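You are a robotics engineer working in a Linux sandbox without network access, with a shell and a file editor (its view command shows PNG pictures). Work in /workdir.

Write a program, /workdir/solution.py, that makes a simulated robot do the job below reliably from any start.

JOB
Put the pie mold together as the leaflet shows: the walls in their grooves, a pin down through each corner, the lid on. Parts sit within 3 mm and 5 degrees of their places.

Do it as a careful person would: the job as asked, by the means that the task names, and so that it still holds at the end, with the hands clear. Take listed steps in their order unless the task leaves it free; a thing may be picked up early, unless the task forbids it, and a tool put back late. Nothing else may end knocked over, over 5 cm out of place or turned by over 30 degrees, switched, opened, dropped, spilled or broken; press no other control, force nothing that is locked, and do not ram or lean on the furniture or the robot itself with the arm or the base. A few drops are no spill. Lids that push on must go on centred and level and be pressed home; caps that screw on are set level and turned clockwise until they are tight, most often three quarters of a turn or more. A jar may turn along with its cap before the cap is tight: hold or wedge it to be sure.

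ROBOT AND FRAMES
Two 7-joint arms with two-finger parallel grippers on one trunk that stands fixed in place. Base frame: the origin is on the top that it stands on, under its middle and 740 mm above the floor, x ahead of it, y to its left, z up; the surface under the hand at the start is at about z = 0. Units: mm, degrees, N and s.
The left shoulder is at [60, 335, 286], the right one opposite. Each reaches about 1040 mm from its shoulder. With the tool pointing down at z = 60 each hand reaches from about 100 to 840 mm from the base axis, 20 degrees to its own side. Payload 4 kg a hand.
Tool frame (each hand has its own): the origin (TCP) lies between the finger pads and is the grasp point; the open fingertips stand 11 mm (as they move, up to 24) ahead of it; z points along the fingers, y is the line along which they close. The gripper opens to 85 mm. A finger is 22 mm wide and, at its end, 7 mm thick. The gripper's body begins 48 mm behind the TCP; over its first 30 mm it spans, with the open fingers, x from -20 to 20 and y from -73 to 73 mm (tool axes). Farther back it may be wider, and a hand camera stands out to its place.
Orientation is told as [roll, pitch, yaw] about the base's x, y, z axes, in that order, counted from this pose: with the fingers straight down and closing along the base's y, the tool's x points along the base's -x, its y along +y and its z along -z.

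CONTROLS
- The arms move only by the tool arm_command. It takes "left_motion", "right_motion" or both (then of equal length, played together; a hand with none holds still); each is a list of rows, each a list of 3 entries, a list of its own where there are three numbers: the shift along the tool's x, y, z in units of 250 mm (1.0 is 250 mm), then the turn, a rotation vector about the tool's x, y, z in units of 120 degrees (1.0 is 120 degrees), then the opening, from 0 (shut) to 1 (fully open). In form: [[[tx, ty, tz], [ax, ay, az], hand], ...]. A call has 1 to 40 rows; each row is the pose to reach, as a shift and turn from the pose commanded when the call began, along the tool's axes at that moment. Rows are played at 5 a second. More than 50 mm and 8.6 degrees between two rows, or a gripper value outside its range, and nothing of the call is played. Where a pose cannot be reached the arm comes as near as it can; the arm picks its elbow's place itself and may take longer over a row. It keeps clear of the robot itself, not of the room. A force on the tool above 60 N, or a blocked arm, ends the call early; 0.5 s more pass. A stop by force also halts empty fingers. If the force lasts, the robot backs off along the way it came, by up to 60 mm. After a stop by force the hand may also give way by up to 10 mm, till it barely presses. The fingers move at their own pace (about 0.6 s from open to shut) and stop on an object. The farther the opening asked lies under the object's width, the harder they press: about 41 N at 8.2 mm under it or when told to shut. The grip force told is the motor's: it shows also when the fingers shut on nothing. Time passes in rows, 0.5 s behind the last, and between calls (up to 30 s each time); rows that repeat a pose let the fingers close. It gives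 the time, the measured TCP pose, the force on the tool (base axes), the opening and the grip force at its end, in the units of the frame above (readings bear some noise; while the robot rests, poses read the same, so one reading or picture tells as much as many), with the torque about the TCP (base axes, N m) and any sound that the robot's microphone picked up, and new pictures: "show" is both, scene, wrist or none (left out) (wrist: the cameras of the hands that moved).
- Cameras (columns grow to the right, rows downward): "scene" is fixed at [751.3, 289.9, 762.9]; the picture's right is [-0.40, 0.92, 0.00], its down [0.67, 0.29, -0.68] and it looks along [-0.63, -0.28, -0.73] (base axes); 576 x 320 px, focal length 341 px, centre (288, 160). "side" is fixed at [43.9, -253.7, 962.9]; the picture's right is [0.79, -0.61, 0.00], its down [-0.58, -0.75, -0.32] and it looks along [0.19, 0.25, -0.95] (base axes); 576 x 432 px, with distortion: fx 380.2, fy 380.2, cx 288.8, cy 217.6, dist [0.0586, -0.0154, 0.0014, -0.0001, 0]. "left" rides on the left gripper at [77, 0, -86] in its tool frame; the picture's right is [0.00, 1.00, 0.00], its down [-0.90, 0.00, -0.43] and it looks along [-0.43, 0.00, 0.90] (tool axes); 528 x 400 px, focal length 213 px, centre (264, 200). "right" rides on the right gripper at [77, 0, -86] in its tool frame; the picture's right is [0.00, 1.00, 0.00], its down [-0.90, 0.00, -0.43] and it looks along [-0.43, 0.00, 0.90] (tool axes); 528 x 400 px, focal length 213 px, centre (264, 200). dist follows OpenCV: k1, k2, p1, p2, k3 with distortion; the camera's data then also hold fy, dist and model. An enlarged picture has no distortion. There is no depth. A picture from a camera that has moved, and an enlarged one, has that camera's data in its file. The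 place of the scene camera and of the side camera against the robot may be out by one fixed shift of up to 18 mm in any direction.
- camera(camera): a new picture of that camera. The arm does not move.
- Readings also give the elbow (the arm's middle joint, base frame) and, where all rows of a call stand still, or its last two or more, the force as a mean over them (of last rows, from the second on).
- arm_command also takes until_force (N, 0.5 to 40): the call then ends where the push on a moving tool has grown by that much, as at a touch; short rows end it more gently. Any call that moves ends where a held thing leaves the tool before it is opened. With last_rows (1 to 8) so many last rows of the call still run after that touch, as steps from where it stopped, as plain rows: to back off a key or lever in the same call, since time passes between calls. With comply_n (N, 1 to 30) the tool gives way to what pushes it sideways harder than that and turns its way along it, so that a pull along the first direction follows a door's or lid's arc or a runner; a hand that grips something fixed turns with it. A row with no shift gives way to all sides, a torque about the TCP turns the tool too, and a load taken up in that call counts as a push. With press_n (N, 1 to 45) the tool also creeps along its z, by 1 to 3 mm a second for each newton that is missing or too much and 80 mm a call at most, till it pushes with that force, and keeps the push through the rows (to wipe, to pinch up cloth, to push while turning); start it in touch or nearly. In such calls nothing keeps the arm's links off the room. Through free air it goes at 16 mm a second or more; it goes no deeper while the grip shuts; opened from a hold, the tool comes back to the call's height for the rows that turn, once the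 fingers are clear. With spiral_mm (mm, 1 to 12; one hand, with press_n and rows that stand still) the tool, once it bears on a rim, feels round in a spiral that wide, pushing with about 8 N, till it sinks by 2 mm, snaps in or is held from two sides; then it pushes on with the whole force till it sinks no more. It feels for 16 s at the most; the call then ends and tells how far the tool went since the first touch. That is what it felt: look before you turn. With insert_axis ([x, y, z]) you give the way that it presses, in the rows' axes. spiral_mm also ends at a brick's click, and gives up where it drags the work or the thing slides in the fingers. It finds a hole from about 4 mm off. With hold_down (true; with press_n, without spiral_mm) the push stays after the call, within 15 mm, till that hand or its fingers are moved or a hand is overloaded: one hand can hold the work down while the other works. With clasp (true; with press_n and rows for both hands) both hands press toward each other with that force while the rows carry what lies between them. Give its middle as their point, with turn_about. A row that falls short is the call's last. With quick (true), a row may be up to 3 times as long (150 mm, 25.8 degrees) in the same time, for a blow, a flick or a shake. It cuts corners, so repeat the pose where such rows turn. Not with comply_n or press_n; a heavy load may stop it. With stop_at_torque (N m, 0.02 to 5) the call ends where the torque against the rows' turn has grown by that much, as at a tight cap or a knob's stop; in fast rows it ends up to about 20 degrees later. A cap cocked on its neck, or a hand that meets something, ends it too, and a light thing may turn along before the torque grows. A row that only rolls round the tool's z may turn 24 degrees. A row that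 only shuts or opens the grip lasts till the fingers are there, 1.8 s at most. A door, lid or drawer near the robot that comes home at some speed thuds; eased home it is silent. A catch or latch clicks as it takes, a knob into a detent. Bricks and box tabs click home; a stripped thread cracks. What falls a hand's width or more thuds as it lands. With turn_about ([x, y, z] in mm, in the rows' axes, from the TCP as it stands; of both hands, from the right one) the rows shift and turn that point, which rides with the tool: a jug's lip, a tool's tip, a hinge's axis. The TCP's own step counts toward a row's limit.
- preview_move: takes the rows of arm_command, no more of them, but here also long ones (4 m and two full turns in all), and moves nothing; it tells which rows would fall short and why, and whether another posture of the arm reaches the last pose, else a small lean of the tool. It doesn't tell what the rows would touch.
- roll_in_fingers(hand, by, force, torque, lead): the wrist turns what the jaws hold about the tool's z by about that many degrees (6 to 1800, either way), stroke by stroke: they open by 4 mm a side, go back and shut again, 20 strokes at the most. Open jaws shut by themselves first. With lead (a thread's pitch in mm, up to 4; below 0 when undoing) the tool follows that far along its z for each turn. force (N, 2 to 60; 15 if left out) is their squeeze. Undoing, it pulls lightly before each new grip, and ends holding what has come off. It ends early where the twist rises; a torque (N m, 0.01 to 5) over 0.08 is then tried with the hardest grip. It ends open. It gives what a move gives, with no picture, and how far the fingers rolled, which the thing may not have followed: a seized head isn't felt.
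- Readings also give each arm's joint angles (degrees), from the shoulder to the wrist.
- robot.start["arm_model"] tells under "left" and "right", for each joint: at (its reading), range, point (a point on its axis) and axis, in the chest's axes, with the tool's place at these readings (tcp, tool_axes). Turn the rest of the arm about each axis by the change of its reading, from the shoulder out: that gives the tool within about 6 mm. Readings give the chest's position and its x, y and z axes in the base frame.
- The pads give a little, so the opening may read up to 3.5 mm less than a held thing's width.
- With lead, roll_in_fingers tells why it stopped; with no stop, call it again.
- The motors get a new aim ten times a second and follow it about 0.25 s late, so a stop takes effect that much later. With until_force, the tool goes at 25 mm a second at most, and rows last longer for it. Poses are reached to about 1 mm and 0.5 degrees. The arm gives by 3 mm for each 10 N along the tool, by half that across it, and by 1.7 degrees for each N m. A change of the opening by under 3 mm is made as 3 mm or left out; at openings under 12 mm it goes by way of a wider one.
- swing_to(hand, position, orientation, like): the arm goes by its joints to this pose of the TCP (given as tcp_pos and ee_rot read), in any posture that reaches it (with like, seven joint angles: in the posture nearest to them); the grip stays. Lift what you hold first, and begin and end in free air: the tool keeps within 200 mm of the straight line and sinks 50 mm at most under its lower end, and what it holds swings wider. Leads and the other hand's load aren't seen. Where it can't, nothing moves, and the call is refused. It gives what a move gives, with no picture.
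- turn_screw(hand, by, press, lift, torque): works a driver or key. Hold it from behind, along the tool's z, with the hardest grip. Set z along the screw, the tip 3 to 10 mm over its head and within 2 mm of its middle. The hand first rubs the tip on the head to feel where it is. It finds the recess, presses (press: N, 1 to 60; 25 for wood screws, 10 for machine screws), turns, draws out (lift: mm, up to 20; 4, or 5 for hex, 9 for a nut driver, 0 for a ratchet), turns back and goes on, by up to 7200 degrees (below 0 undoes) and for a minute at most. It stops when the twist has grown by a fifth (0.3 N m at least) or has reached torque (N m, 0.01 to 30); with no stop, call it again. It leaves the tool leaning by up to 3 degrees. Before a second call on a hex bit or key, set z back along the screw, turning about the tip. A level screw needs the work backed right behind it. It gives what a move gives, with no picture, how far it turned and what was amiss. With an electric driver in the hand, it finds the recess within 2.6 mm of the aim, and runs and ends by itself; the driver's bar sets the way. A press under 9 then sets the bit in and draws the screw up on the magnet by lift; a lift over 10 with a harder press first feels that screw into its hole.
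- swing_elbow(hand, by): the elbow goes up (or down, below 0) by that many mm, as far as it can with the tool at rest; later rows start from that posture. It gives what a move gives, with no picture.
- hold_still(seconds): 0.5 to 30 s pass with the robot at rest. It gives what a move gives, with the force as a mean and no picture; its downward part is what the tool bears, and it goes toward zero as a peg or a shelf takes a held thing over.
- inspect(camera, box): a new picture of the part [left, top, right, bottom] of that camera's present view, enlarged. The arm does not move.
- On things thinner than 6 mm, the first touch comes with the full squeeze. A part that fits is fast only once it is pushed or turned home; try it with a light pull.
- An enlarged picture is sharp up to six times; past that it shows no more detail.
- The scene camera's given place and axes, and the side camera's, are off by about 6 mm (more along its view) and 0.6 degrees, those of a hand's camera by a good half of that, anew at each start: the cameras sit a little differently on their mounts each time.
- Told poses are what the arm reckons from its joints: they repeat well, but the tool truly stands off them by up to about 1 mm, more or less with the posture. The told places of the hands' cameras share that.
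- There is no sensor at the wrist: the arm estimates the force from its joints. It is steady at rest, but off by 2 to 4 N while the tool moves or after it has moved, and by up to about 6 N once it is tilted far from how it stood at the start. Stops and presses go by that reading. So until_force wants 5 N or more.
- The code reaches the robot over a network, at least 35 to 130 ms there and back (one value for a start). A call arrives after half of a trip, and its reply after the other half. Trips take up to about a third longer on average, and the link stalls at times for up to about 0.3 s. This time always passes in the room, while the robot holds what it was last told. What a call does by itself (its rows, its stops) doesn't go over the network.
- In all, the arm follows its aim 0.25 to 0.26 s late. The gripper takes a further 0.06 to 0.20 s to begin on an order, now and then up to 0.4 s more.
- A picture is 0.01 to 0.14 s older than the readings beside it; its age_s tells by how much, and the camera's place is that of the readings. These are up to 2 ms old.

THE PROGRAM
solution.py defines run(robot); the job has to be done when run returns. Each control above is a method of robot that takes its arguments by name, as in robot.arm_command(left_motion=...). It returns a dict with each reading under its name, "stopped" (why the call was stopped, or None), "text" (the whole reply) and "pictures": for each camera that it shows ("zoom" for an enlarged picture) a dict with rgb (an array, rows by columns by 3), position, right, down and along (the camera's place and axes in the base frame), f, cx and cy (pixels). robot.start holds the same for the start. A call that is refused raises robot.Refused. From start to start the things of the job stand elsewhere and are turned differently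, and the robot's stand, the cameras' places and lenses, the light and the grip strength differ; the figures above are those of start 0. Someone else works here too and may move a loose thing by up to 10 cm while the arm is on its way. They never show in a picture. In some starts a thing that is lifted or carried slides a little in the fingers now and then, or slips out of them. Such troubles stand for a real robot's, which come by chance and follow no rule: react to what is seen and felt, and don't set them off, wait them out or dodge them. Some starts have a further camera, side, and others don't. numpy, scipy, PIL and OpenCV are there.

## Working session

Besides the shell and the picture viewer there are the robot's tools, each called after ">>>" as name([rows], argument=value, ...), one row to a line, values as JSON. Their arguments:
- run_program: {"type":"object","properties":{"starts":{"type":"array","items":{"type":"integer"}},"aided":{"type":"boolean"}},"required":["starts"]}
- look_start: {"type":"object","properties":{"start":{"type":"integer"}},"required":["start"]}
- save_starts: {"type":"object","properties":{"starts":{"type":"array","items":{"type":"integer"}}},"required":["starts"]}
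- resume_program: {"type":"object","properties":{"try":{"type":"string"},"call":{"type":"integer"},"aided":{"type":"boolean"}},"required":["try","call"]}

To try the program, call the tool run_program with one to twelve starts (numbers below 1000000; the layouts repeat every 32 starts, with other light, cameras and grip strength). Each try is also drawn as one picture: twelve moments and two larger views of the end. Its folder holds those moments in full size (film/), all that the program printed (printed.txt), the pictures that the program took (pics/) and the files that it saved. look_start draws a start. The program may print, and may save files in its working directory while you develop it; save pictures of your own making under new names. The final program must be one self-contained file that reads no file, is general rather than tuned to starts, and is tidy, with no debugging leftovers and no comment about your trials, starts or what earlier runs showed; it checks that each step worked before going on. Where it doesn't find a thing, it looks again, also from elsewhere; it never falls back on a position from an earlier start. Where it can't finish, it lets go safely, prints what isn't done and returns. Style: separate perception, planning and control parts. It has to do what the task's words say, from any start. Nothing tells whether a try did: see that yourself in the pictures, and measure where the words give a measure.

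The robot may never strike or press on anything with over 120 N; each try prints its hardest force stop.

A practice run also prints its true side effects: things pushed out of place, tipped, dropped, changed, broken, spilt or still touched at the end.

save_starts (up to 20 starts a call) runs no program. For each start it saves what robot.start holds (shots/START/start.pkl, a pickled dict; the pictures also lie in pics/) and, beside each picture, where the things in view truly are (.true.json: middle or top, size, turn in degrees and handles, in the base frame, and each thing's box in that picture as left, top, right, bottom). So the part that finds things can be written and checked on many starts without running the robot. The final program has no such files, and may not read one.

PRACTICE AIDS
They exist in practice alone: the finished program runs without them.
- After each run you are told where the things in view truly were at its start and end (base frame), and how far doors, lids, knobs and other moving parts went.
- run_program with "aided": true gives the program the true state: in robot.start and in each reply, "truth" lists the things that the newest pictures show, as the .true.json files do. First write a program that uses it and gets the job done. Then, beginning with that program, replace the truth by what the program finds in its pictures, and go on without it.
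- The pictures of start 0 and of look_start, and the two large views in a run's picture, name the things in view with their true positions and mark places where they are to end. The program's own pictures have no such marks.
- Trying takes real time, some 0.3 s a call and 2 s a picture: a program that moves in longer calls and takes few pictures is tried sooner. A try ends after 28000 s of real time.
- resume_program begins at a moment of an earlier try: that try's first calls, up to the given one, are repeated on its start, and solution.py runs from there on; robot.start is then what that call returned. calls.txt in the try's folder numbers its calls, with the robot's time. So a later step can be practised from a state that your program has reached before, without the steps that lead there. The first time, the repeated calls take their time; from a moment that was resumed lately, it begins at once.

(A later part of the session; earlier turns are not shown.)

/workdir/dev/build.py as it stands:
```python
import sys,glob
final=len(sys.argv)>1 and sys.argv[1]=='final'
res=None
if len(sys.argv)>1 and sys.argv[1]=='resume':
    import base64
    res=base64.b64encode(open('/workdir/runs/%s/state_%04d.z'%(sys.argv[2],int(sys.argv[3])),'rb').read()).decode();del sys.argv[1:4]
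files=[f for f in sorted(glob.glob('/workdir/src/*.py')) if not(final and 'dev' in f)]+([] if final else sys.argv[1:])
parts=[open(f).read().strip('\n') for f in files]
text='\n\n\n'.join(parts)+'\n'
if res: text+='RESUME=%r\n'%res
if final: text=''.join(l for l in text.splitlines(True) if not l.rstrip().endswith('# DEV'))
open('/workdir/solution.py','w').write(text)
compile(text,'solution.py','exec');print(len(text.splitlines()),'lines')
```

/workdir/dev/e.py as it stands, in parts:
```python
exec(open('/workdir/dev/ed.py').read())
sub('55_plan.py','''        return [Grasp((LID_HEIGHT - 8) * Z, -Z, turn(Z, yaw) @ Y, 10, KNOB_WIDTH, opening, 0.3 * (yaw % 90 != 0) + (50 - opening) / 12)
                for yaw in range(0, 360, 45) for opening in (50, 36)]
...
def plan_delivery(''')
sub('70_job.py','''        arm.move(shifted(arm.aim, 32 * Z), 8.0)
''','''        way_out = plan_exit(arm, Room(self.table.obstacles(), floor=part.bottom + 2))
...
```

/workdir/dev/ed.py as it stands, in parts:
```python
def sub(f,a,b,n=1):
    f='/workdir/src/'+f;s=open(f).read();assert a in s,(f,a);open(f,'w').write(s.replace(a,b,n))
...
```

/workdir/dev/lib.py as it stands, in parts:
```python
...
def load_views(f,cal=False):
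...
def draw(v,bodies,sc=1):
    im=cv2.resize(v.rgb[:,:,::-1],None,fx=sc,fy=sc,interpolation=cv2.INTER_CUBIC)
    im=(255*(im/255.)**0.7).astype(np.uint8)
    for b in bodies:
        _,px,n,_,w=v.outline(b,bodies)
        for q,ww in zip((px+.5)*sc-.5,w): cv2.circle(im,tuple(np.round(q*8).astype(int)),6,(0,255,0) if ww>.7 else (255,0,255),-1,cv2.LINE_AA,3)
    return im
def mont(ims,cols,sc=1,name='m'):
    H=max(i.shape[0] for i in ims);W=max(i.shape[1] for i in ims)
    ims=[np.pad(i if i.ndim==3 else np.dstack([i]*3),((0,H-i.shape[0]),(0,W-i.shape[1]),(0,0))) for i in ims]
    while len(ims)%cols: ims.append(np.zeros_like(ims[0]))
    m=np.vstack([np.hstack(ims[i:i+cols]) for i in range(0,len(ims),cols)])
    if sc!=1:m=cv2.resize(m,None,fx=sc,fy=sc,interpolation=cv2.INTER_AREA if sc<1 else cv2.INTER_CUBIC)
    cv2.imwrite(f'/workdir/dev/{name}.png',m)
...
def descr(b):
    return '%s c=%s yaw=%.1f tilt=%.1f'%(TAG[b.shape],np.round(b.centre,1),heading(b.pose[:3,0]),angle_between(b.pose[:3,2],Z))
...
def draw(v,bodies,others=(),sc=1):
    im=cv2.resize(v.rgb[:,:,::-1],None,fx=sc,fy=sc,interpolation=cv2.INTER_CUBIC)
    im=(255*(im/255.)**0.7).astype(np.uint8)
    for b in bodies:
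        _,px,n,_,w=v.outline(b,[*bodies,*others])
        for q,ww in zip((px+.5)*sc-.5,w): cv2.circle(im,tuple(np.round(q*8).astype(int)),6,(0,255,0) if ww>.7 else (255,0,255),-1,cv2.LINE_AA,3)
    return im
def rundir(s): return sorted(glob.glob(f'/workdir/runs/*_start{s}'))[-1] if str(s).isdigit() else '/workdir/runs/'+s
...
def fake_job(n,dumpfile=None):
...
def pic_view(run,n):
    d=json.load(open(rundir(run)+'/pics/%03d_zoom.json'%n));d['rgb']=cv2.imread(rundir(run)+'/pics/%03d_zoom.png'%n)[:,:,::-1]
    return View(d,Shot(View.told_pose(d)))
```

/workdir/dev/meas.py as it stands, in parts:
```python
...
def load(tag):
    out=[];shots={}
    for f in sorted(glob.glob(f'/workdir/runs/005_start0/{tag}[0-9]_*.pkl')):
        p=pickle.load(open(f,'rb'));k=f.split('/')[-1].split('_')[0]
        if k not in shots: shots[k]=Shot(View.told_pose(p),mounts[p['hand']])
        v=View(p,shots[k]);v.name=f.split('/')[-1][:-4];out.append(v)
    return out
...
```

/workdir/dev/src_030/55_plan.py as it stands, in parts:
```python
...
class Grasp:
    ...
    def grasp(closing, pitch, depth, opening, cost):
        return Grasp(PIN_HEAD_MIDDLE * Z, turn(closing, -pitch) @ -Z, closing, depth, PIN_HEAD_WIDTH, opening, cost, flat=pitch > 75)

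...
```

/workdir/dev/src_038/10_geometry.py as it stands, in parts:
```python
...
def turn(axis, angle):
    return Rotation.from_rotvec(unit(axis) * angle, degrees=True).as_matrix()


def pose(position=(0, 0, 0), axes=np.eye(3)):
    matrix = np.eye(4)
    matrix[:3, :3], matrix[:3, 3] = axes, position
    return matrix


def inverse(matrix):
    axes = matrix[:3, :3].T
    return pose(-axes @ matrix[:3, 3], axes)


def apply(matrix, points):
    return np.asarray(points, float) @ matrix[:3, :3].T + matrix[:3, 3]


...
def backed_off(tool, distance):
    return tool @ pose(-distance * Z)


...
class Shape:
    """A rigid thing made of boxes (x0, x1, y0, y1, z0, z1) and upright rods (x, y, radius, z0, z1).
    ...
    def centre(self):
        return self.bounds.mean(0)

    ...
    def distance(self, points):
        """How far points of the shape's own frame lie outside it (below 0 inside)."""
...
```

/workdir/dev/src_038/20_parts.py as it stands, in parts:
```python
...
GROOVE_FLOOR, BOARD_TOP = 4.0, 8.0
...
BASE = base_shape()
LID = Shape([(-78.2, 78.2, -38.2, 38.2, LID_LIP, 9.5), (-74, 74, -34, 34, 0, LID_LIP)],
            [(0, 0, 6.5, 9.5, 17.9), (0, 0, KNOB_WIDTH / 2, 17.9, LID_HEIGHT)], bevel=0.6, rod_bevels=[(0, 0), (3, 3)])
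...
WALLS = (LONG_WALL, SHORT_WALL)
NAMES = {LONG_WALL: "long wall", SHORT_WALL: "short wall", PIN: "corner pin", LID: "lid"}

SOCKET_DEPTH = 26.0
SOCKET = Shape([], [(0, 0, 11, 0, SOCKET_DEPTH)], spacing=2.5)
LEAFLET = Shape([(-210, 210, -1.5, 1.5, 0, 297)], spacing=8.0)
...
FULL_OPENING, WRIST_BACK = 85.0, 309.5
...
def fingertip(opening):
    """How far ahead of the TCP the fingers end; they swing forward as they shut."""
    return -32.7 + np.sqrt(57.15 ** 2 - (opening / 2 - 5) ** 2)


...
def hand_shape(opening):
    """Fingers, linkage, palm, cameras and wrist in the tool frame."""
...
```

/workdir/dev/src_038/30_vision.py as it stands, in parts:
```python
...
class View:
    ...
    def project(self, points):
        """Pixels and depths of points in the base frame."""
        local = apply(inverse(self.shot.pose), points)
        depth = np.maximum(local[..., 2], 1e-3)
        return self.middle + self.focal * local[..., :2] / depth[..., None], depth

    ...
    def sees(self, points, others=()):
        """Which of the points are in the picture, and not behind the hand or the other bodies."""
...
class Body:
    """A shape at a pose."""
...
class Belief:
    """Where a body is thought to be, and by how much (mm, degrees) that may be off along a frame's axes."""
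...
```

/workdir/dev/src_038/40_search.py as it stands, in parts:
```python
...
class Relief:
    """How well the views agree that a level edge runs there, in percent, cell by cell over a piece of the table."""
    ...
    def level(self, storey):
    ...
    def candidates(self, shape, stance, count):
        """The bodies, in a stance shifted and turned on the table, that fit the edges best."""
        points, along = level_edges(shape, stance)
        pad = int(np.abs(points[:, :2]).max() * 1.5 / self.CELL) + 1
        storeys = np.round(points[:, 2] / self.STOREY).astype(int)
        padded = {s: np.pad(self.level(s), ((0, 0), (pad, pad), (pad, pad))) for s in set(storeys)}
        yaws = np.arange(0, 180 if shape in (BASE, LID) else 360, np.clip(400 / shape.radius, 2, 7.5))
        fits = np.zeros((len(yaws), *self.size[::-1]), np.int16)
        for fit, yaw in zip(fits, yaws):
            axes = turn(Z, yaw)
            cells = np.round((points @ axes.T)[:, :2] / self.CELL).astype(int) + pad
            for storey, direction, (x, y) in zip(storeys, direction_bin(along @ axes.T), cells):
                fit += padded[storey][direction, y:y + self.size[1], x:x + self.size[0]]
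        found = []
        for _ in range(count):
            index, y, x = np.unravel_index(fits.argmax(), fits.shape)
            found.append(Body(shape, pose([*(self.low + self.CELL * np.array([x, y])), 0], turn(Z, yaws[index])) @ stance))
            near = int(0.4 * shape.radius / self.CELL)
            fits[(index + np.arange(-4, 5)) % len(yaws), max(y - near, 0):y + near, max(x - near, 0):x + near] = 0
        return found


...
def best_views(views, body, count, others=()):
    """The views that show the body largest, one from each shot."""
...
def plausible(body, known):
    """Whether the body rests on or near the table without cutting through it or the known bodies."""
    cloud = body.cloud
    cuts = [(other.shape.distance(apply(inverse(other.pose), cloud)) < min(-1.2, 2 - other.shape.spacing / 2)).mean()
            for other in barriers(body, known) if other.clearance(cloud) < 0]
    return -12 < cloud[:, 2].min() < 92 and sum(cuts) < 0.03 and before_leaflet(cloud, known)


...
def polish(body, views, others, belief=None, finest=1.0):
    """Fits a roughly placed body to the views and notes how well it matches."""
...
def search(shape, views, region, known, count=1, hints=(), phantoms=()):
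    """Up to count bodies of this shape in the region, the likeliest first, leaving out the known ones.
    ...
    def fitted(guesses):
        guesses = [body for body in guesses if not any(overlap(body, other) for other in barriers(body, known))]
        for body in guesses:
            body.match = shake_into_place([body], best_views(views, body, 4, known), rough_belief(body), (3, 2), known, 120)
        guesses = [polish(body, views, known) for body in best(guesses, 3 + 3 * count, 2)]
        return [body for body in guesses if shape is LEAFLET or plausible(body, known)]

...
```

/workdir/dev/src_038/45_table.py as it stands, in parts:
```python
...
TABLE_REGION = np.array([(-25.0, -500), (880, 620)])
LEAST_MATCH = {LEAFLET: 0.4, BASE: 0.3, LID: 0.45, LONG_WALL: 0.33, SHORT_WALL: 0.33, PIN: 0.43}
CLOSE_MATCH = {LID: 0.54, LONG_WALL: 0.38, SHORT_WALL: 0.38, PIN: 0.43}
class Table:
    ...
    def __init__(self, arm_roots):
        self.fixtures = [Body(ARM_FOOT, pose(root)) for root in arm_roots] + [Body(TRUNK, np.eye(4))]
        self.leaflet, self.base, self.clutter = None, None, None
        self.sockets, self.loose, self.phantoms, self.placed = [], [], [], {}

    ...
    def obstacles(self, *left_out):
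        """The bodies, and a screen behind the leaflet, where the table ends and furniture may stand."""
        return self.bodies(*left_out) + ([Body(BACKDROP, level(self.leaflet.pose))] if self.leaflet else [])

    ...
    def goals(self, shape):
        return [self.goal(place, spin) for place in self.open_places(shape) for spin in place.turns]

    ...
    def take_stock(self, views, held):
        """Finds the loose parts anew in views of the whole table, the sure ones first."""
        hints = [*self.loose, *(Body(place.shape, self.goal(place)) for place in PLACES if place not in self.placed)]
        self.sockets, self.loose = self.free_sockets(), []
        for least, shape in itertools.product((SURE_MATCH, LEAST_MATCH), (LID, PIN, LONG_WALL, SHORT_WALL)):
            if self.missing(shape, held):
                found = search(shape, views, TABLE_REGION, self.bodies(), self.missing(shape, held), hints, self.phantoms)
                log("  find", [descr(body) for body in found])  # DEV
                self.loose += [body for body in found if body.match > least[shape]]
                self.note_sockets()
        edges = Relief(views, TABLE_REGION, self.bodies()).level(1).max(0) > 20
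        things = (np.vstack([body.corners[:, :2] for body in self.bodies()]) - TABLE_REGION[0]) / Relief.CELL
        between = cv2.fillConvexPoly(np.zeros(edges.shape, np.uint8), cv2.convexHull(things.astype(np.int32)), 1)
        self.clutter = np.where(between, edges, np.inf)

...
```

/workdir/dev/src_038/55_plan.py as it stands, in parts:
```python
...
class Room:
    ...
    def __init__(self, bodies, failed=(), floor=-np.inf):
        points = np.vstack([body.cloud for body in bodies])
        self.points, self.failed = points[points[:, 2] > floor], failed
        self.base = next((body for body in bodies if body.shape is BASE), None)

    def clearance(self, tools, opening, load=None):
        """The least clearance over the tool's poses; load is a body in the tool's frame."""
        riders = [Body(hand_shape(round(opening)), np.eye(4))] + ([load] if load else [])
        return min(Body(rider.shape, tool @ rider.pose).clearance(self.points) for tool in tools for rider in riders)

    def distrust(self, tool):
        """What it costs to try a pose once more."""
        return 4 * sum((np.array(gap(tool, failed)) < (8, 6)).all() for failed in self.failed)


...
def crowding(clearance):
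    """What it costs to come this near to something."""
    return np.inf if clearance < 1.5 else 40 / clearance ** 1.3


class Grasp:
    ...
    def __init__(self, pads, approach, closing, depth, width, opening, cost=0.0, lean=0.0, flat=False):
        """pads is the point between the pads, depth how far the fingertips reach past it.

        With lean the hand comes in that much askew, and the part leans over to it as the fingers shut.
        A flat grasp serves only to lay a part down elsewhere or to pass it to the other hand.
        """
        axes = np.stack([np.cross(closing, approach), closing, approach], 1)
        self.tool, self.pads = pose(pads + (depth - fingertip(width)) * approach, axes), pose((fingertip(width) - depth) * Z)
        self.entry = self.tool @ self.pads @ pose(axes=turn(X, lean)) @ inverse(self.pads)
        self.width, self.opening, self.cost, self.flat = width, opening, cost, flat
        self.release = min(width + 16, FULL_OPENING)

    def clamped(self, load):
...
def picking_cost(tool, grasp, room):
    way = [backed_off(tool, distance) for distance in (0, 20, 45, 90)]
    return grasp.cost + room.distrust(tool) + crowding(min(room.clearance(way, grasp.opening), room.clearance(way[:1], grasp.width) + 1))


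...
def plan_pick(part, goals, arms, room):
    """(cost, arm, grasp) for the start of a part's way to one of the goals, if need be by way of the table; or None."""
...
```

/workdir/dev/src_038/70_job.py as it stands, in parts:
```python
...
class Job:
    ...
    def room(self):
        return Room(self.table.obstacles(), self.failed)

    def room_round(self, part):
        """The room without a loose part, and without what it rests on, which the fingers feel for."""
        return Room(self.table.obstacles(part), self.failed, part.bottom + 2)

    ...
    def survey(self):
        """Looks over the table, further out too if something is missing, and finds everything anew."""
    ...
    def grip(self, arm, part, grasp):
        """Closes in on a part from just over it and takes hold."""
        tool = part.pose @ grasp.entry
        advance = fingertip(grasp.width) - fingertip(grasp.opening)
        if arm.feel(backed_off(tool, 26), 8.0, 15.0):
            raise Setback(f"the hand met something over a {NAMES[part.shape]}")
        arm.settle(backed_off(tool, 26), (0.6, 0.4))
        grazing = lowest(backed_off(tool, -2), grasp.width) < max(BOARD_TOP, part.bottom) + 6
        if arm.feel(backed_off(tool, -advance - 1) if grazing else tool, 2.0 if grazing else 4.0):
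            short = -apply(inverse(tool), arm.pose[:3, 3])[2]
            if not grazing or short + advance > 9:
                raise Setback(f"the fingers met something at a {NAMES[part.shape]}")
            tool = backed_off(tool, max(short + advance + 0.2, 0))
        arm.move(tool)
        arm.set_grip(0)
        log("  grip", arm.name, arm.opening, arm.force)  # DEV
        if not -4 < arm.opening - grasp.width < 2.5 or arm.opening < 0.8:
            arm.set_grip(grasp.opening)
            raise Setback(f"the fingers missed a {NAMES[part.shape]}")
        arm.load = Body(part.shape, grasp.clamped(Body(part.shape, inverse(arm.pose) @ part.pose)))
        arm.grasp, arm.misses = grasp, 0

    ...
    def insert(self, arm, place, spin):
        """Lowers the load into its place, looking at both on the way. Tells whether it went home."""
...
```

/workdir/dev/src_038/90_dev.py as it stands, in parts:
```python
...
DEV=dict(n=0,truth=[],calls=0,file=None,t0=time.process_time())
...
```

View /workdir/dev/m.png

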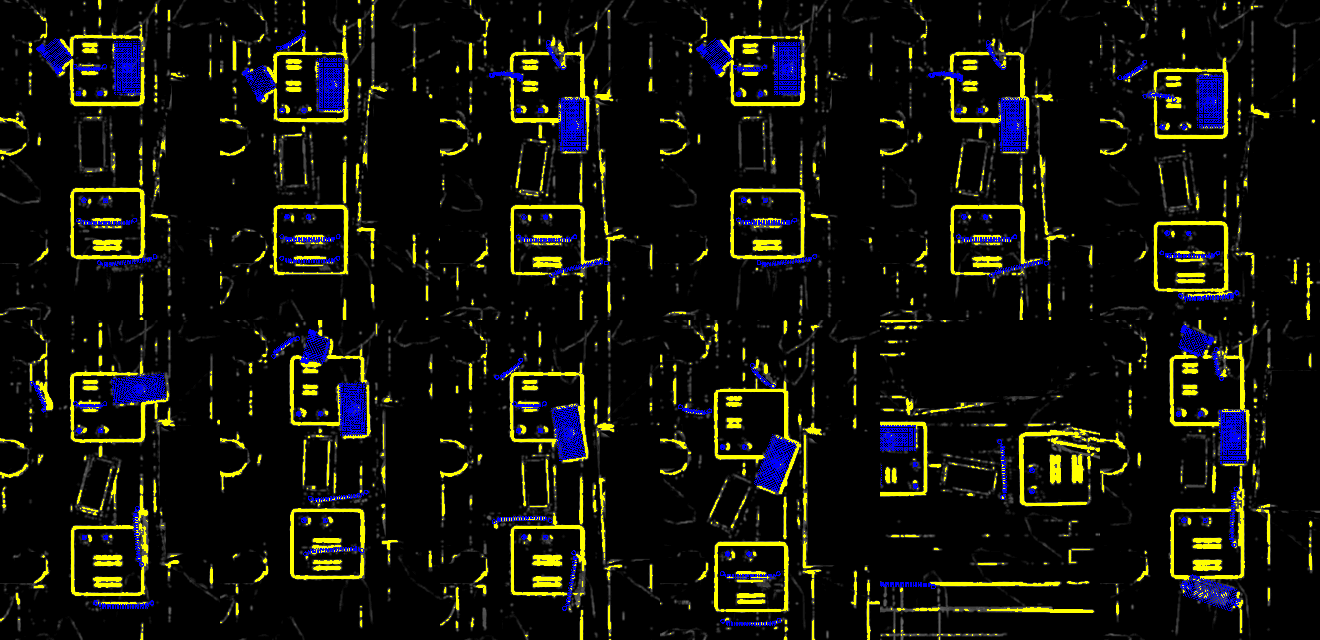

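```bash
cd /workdir; cat > dev/t_board2.py <<'EOF'
exec(open('/workdir/dev/lib.py').read())
f=sorted(glob.glob(rundir('037_start151')+'/*survey.pkl'))[-1]
views,ex=load_views(f)
bodies=[Body(globals()[n],p) for n,p,m in ex['bodies']]
ims=[]
for c in ((295,-150),(296,310)):
    row=[]
    for h in (8,12,16,20):
        g=np.dstack(np.meshgrid(np.arange(-110,110,0.7)+c[0],np.arange(-110,110,0.7)+c[1]));P=np.insert(g,2,h,axis=2)
        acc=0;w=0
        for v in views:
            if v.focal<250: continue
            px,d=v.project(P);ok=v.sees(P.reshape(-1,3),[b for b in bodies if b.shape in NAMES]).reshape(d.shape)
            e=np.sqrt(np.linalg.norm(v.energy,axis=2))
            acc=acc+cv2.remap(np.minimum(e,.12),px.astype(np.float32),None,cv2.INTER_LINEAR)*ok;w=w+ok
        im=np.clip(acc/np.maximum(w,1)*2500,0,255).astype(np.uint8);im=np.dstack([im]*3)
        for k in range(-100,101,20):
            q=int((k+110)/.7);cv2.line(im,(q,0),(q,5),(0,255,0));cv2.line(im,(0,q),(5,q),(0,255,0))
        ims.append(im)
mont(ims,4,1)
b=Body(SOCKET,pose((295,310,0)));vs=best_views(views,b,2)+best_views(views,Body(SOCKET,pose((245,-180,0))),2)
out=[]
for v,c in zip(vs,[(295,340,8)]*2+[(245,-180,8)]*2):
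    px,_=v.project(np.array(c,float));im=draw(v,[],[],3);x,y=(px*3).astype(int);out.append(np.pad(im,((200,200),(200,200),(0,0)))[y+40:y+360,x+40:x+360])
mont(ims+out,4,1)
EOF
python dev/t_board2.py
```

```text
(no output)
```

View /workdir/dev/m.png

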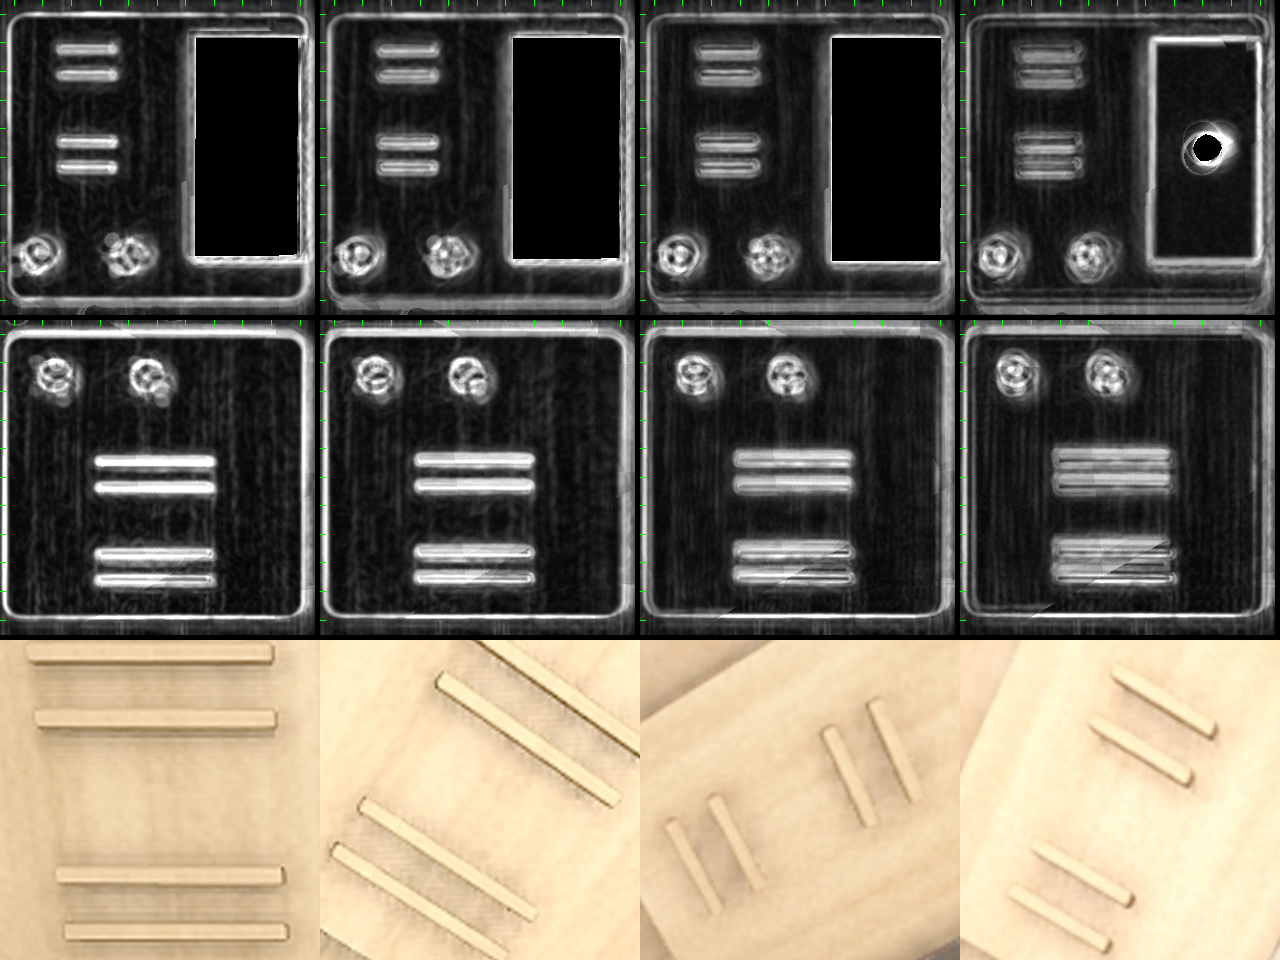

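```bash
cd /workdir; cat > /tmp/e6.py <<'EOF'
exec(open('/workdir/dev/ed.py').read())
sub('20_parts.py','''SOCKET_DEPTH = 26.0
''','''BOARD = Shape([(-105, 105, -100, 100, 0, BOARD_TOP)], bevel=1.0, spacing=8.0)
SOCKET_DEPTH = 26.0
''')
sub('40_search.py','''180 if shape in (BASE, LID) else 360, np.clip''','''180 if shape in (BASE, LID, BOARD) else 360, np.clip''')
sub('40_search.py','''if shape is LEAFLET or plausible(body, known)]''','''if shape in (LEAFLET, BOARD) or plausible(body, known)]''')
sub('45_table.py','''LEAST_MATCH = {LEAFLET: 0.4, BASE''','''LEAST_MATCH = {LEAFLET: 0.4, BOARD: 0.43, BASE''')
sub('45_table.py','''        self.sockets, self.loose, self.phantoms, self.placed = [], [], [], {}''','''        self.boards, self.sockets, self.loose, self.phantoms, self.placed = [], [], [], [], {}''')
sub('45_table.py','''        """The bodies, and a screen behind the leaflet, where the table ends and furniture may stand."""
        return self.bodies(*left_out) + ([''','''        """The bodies, the boards, and a screen behind the leaflet, where the table ends and furniture may stand."""
        return self.bodies(*left_out) + self.boards + ([''')
sub('45_table.py','''        edges = Relief(views, TABLE_REGION, self.bodies()).level(1).max(0) > 20
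''','''        self.boards = [body for body in search(BOARD, views, TABLE_REGION, self.bodies(), 2) if body.match > LEAST_MATCH[BOARD]]
        edges = Relief(views, TABLE_REGION, self.bodies()).level(1).max(0) > 20
''')
sub('55_plan.py','''        points = np.vstack([body.cloud for body in bodies])
        self.points, self.failed = points[points[:, 2] > floor], failed
''','''        points = np.vstack([body.cloud for body in bodies if body.shape is not BOARD])
        self.points, self.failed, self.floor = points[points[:, 2] > floor], failed, floor
        self.boards = [body for body in bodies if body.shape is BOARD]
''')
sub('55_plan.py','''    def distrust(self, tool):''','''    def grounding(self, tool, opening):
        """By how much a board under the fingers would keep them from coming down to this pose."""
        points = apply(tool, hand_shape(round(opening)).cloud)
        points = points[points[:, 2] < BOARD_TOP]
        heights = [points[BOARD.distance(apply(inverse(board.pose), points * [1, 1, 0] + 4 * Z)) < 3, 2] for board in self.boards]
        return max(0.0, BOARD_TOP - max(self.floor, np.concatenate([[BOARD_TOP], *heights]).min()))

    def distrust(self, tool):''')
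sub('55_plan.py','''    return grasp.cost + room.distrust(tool) + crowding(min(room.clearance(way, grasp.opening), room.clearance(way[:1], grasp.width) + 1))
''','''    clearance = min(room.clearance(way, grasp.opening), room.clearance(way[:1], grasp.width) + 1)
    return grasp.cost + room.distrust(tool) + crowding(clearance) + 3 * room.grounding(backed_off(tool, -grasp.advance), grasp.opening)
''')
sub('55_plan.py','''        self.release = min(width + 16, FULL_OPENING)
''','''        self.release, self.advance = min(width + 16, FULL_OPENING), fingertip(width) - fingertip(opening)
''')
sub('70_job.py','''        advance = fingertip(grasp.width) - fingertip(grasp.opening)
''','')
sub('70_job.py','''backed_off(tool, -advance - 1) if''','''backed_off(tool, -grasp.advance - 1) if''')
sub('70_job.py','''            short = -apply(inverse(tool), arm.pose[:3, 3])[2]
            if not grazing or short + advance > 9:''','''            short = grasp.advance - apply(inverse(tool), arm.pose[:3, 3])[2]
            if not grazing or short > 9:''')
sub('70_job.py','''max(short + advance + 0.2, 0)''','''max(short + 0.2, 0)''')
EOF
python /tmp/e6.py && python dev/lint.py; cat > dev/t_board3.py <<'EOF'
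exec(open('/workdir/dev/lib.py').read())
log=lambda *a:None
import collections
for run in ['039_start216','039_start213','039_start217']+['036_start%d'%n for n in range(151,161)]+['031_start%d'%n for n in range(141,151)]:
    f=sorted(glob.glob(rundir(run)+'/*survey.pkl'))[0];n=int(run.split('start')[1])%32
    views,ex=load_views(f);job=fake_job(n,f);t=job.table;t0=time.time()
    boards=[b for b in search(BOARD,views,TABLE_REGION,t.bodies(),2)]
    T=[x for x in ex['truth'] if 'board' in x['name']]
    print(run,n,'%.1fs'%(time.time()-t0),[('%.2f'%b.match,int(min(np.linalg.norm(b.centre[:2]-x['centre'][:2]) for x in T))) for b in boards])
    for part in t.loose:
        if part.shape in WALLS and part.lean>45 or part.shape is LID:
            res=[]
            for bs in ([],boards):
                t.boards=bs;w=plan_pick(part,t.goals(part.shape),job.arms,job.room_round(part));t.boards=boards
                res.append(w and '%.1f %s w%d g%.1f'%(w[0],w[1].name,w[2].width,job.room_round(part).grounding(backed_off(part.pose@w[2].entry,-w[2].advance),w[2].opening)))
            if res[0]!=res[1]: print('    ',descr(part),res)
EOF
time python dev/t_board3.py
```

```text
undefined set()
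unused ['run', 'persistent_id', 'persistent_load']
attrs {'__dict__', 'CELL', 'STOREY'}
039_start216 24 2.1s [('0.71', 0), ('0.63', 1)]
     short c=[ 142.2 -246.9    7.7] yaw=50.8 tilt=78.9 ['17.3 left w66 g5.5', '21.1 left w66 g0.0']
039_start213 21 1.9s [('0.69', 1), ('0.64', 1)]
039_start217 25 2.0s [('0.69', 0), ('0.65', 1)]
036_start151 23 2.1s [('0.66', 2), ('0.64', 1)]
036_start152 24 1.9s [('0.71', 0), ('0.61', 0)]
     short c=[ 142.5 -245.4    6.1] yaw=50.9 tilt=79.4 ['17.1 left w66 g6.8', '21.3 left w66 g0.0']
036_start153 25 2.1s [('0.66', 0), ('0.62', 0)]
036_start154 26 1.9s [('0.65', 1), ('0.58', 0)]
036_start155 27 1.9s [('0.71', 2), ('0.70', 0)]
036_start156 28 1.7s [('0.76', 0), ('0.65', 0)]
     short c=[ 262.9 -323.4   11.2] yaw=105.9 tilt=80.2 ['4.1 right w75 g0.1', '4.1 right w75 g0.0']
036_start157 29 2.1s [('0.72', 0), ('0.68', 0)]
036_start158 30 2.2s [('0.72', 1), ('0.69', 1)]
036_start159 31 1.9s [('0.66', 0), ('0.63', 1)]
036_start160 0 1.9s [('0.74', 0), ('0.71', 0)]
031_start141 13 2.0s [('0.70', 0), ('0.61', 1)]
031_start142 14 1.9s [('0.68', 0), ('0.62', 0)]
031_start143 15 1.9s [('0.72', 0), ('0.64', 0)]
031_start144 16 1.9s [('0.66', 0), ('0.64', 0)]
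031_start145 17 2.0s [('0.65', 0), ('0.63', 1)]
     short c=[ 147.2 -200.4    8.7] yaw=153.1 tilt=88.7 ['3.5 left w75 g2.5', '6.9 left w75 g0.0']
     long c=[350.4 461.2  10.1] yaw=137.6 tilt=99.1 ['5.9 left w66 g5.6', '5.9 left w66 g0.0']
031_start146 18 1.7s [('0.60', 0), ('0.57', 1)]
031_start147 19 1.8s [('0.74', 0), ('0.71', 1)]
     short c=[ 257.1 -343.7    6.9] yaw=-156.5 tilt=77.7 ['15.9 left w66 g7.0', '24.9 left w66 g0.9']
031_start148 20 1.8s [('0.65', 1), ('0.59', 0)]
031_start149 21 2.0s [('0.72', 0), ('0.59', 0)]
031_start150 22 2.0s [('0.71', 0), ('0.66', 0)]
real	1m17.996s
user	1m17.885s
sys	0m0.376s
```

```bash
cd /workdir; cat > dev/t_217.py <<'EOF'
exec(open('/workdir/dev/lib.py').read())
d=rundir('038_start217');fs=sorted(glob.glob(d+'/pics/*_zoom.json'),key=lambda f:int(os.path.basename(f).split('_')[0]))
rows=[]
for f in fs[-50:]:
    j=json.load(open(f));rows.append((int(os.path.basename(f).split('_')[0]),np.round(j['position']).astype(int).tolist(),int(j['f'])))
print(rows)
EOF
python dev/t_217.py; tail -n 175 runs/038_start217/calls.txt | head -40 | tr '\n' ';'
```

```text
[(597, [114, -18, 261], 1171), (602, [280, -33, 262], 1159), (610, [281, -37, 166], 760), (615, [282, 50, 280], 760), (616, [282, 50, 280], 1167), (618, [282, 50, 280], 389), (623, [283, 52, 243], 754), (624, [283, 52, 243], 1167), (640, [150, 145, 260], 337), (645, [360, 34, 260], 411), (649, [492, -41, 242], 559), (654, [257, -29, 241], 476), (659, [452, -15, 223], 498), (680, [174, -177, 429], 360), (681, [174, -177, 429], 360), (682, [174, -177, 429], 213), (686, [173, 13, 429], 360), (687, [173, 13, 429], 360), (688, [173, 13, 429], 213), (692, [424, 9, 429], 360), (693, [424, 9, 429], 360), (694, [424, 9, 429], 213), (698, [424, -210, 430], 360), (699, [424, -210, 430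], 360), (700, [424, -210, 430], 213), (707, [416, 148, 419], 360), (708, [416, 148, 419], 360), (709, [416, 148, 419], 213), (713, [417, 399, 420], 360), (714, [417, 399, 420], 360), (715, [417, 399, 420], 213), (719, [233, 367, 419], 360), (720, [233, 367, 419], 360), (721, [233, 367, 419], 213), (726, [166, 150, 420], 360), (727, [166, 150, 420], 360), (728, [166, 150, 420], 213), (732, [146, 143, 251], 413), (737, [359, 39, 250], 338), (742, [482, 20, 229], 498), (747, [246, 25, 229], 484), (752, [443, 32, 221], 522), (764, [329, 99, 234], 316), (765, [329, 99, 234], 376), (772, [329, 101, 216], 316), (773, [329, 101, 216], 375), (780, [329, 102, 203], 315), (781, [329, 102, 203], 375), (796, [147, 143, 256], 422), (801, [359, 40, 256], 340)]
575 782.7 s inspect;576 783.7 s arm_command;577 784.6 s arm_command;578 785.4 s arm_command;579 786.2 s arm_command;580 790.8 s arm_command;581 797.0 s arm_command;582 800.6 s arm_command;583 802.9 s arm_command;584 804.3 s arm_command;585 805.1 s arm_command;586 807.4 s arm_command;587 807.5 s preview_move;588 810.9 s arm_command;589 812.0 s hold_still;590 812.1 s inspect;591 812.3 s preview_move;592 816.1 s arm_command;593 817.7 s arm_command;594 818.8 s hold_still;595 818.9 s inspect;596 820.8 s preview_move;597 822.4 s arm_command;598 823.5 s hold_still;599 823.6 s inspect;600 823.8 s preview_move;601 827.4 s arm_command;602 830.1 s arm_command;603 831.2 s hold_still;604 831.3 s inspect;605 831.8 s preview_move;606 835.2 s arm_command;607 837.6 s arm_command;608 838.7 s hold_still;609 838.9 s inspect;610 841.1 s arm_command;611 844.5 s arm_command;612 845.3 s arm_command;613 846.1 s arm_command;614 846.9 s arm_command;
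```

```bash
cd /workdir; cat > dev/t_217.py <<'EOF'
exec(open('/workdir/dev/lib.py').read())
ims=[]
for n in (649,654,659,742,747,752):
    v=pic_view('038_start217',n);b=Body(LID,pose((373,-35,7),turn(Z,90)));b=polish(b,[v],[],Belief(b.pose,(3,3,.5,3,3,3),pose(b.centre))) if n<700 else b
    ims.append(draw(v,[],[],1))
mont(ims,3,0.8)
for ns in ((649,654,659),(742,747,752)):
    vs=[pic_view('038_start217',n) for n in ns]
    print([descr(b)+' %.2f'%b.match for b in search(LID,vs,np.array([(250.,-150),(480,150)]),[],1)])
EOF
python dev/t_217.py; sed -n 609,620p runs/038_start217/calls.txt | tr '\n' ';';  W=200 dev/L 217 | grep -A12 'fit lid' | cut -c1-170
```

```text
['lid c=[375.5 -39.4  26.2] yaw=89.5 tilt=5.9 0.60']
['lid c=[365.9  23.2  13.7] yaw=88.8 tilt=4.1 0.66']
609 838.9 s inspect;610 841.1 s arm_command;611 844.5 s arm_command;612 845.3 s arm_command;613 846.1 s arm_command;614 846.9 s arm_command;615 847.7 s arm_command;616 849.8 s arm_command;617 850.6 s arm_command;618 853.2 s arm_command;619 855.2 s arm_command;620 856.6 s arm_command;628 fit lid 0.76 [372.8 -35.4 22.5] yaw=89.5 lean=5.4 <[-0.2 -0.4 -0.5] -0 t5> right 1.4
637 refresh lid 0.77 [373.4 -34.5 22.7] yaw=89.5 lean=5.4 <[0.4 0.5 -0.3] -1 t5>
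642 hover lid 0.66 [372. -34.7 21.] yaw=89.4 lean=5.9 <[-1. 0.3 -2.] -1 t5>
642 final lid 0.75 [373.2 -34.4 22.6] yaw=89.4 lean=5.4 <[0.2 0.6 -0.4] -1 t5>
644 feel False [-0.3 0.2 0.3] [-0.7 -1. 2.2]
646 feel False [-0.3 -0. 0.] [-1.2 -0.9 2.5]
648 grip right 24.0 [-1.4 -1.1 3.3]
648 exit [0. 0. 9.]
654 load lid 0.52 [253.4 90.2 126.8] yaw=98.4 lean=0.4 <[-0.6 0.2 -0.2] 0 t0> [-0.2 -0. 0.3 0.2 -0.3 0.1]
654 mold 0.63 base 0.00 [253.3 90.8 6.1] yaw=98.4 lean=0.5 <[-0.7 0.8 2.1] 0 t0>
654 rel [-0.88 0.97 45.72 -0.54 -0.55 -0.02]
659 feel False [0.3 -0.2 0.2] [-1.1 -0.2 -0.2]
662 load lid 0.59 [253.6 90.9 109.7] yaw=98.5 lean=0.3 <[-0.4 -0.1 -0.3] 0 t0> [-0.1 -0. 0.3 0.2 -0.2 0.]
```

View /workdir/dev/m.png

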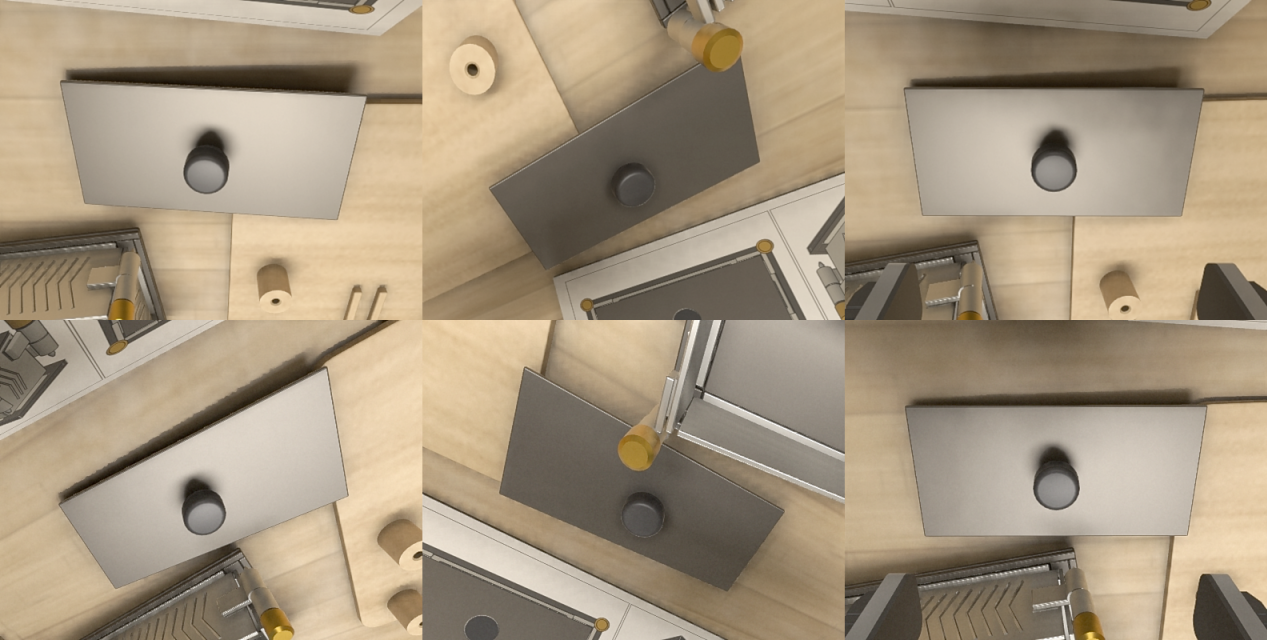

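```bash
cd /workdir; rm -rf dev/src_040; cp -r src dev/src_040; cat > dev/x_cap.py <<'EOF'
_survey_cap=Job.survey
def _survey2(self):
    if DEV['calls']>2000: raise RuntimeError('practice cap')
    _survey_cap(self)
Job.survey=_survey2
EOF
python dev/build.py dev/x_drop.py dev/x_cap.py
```

```text
2616 lines
```

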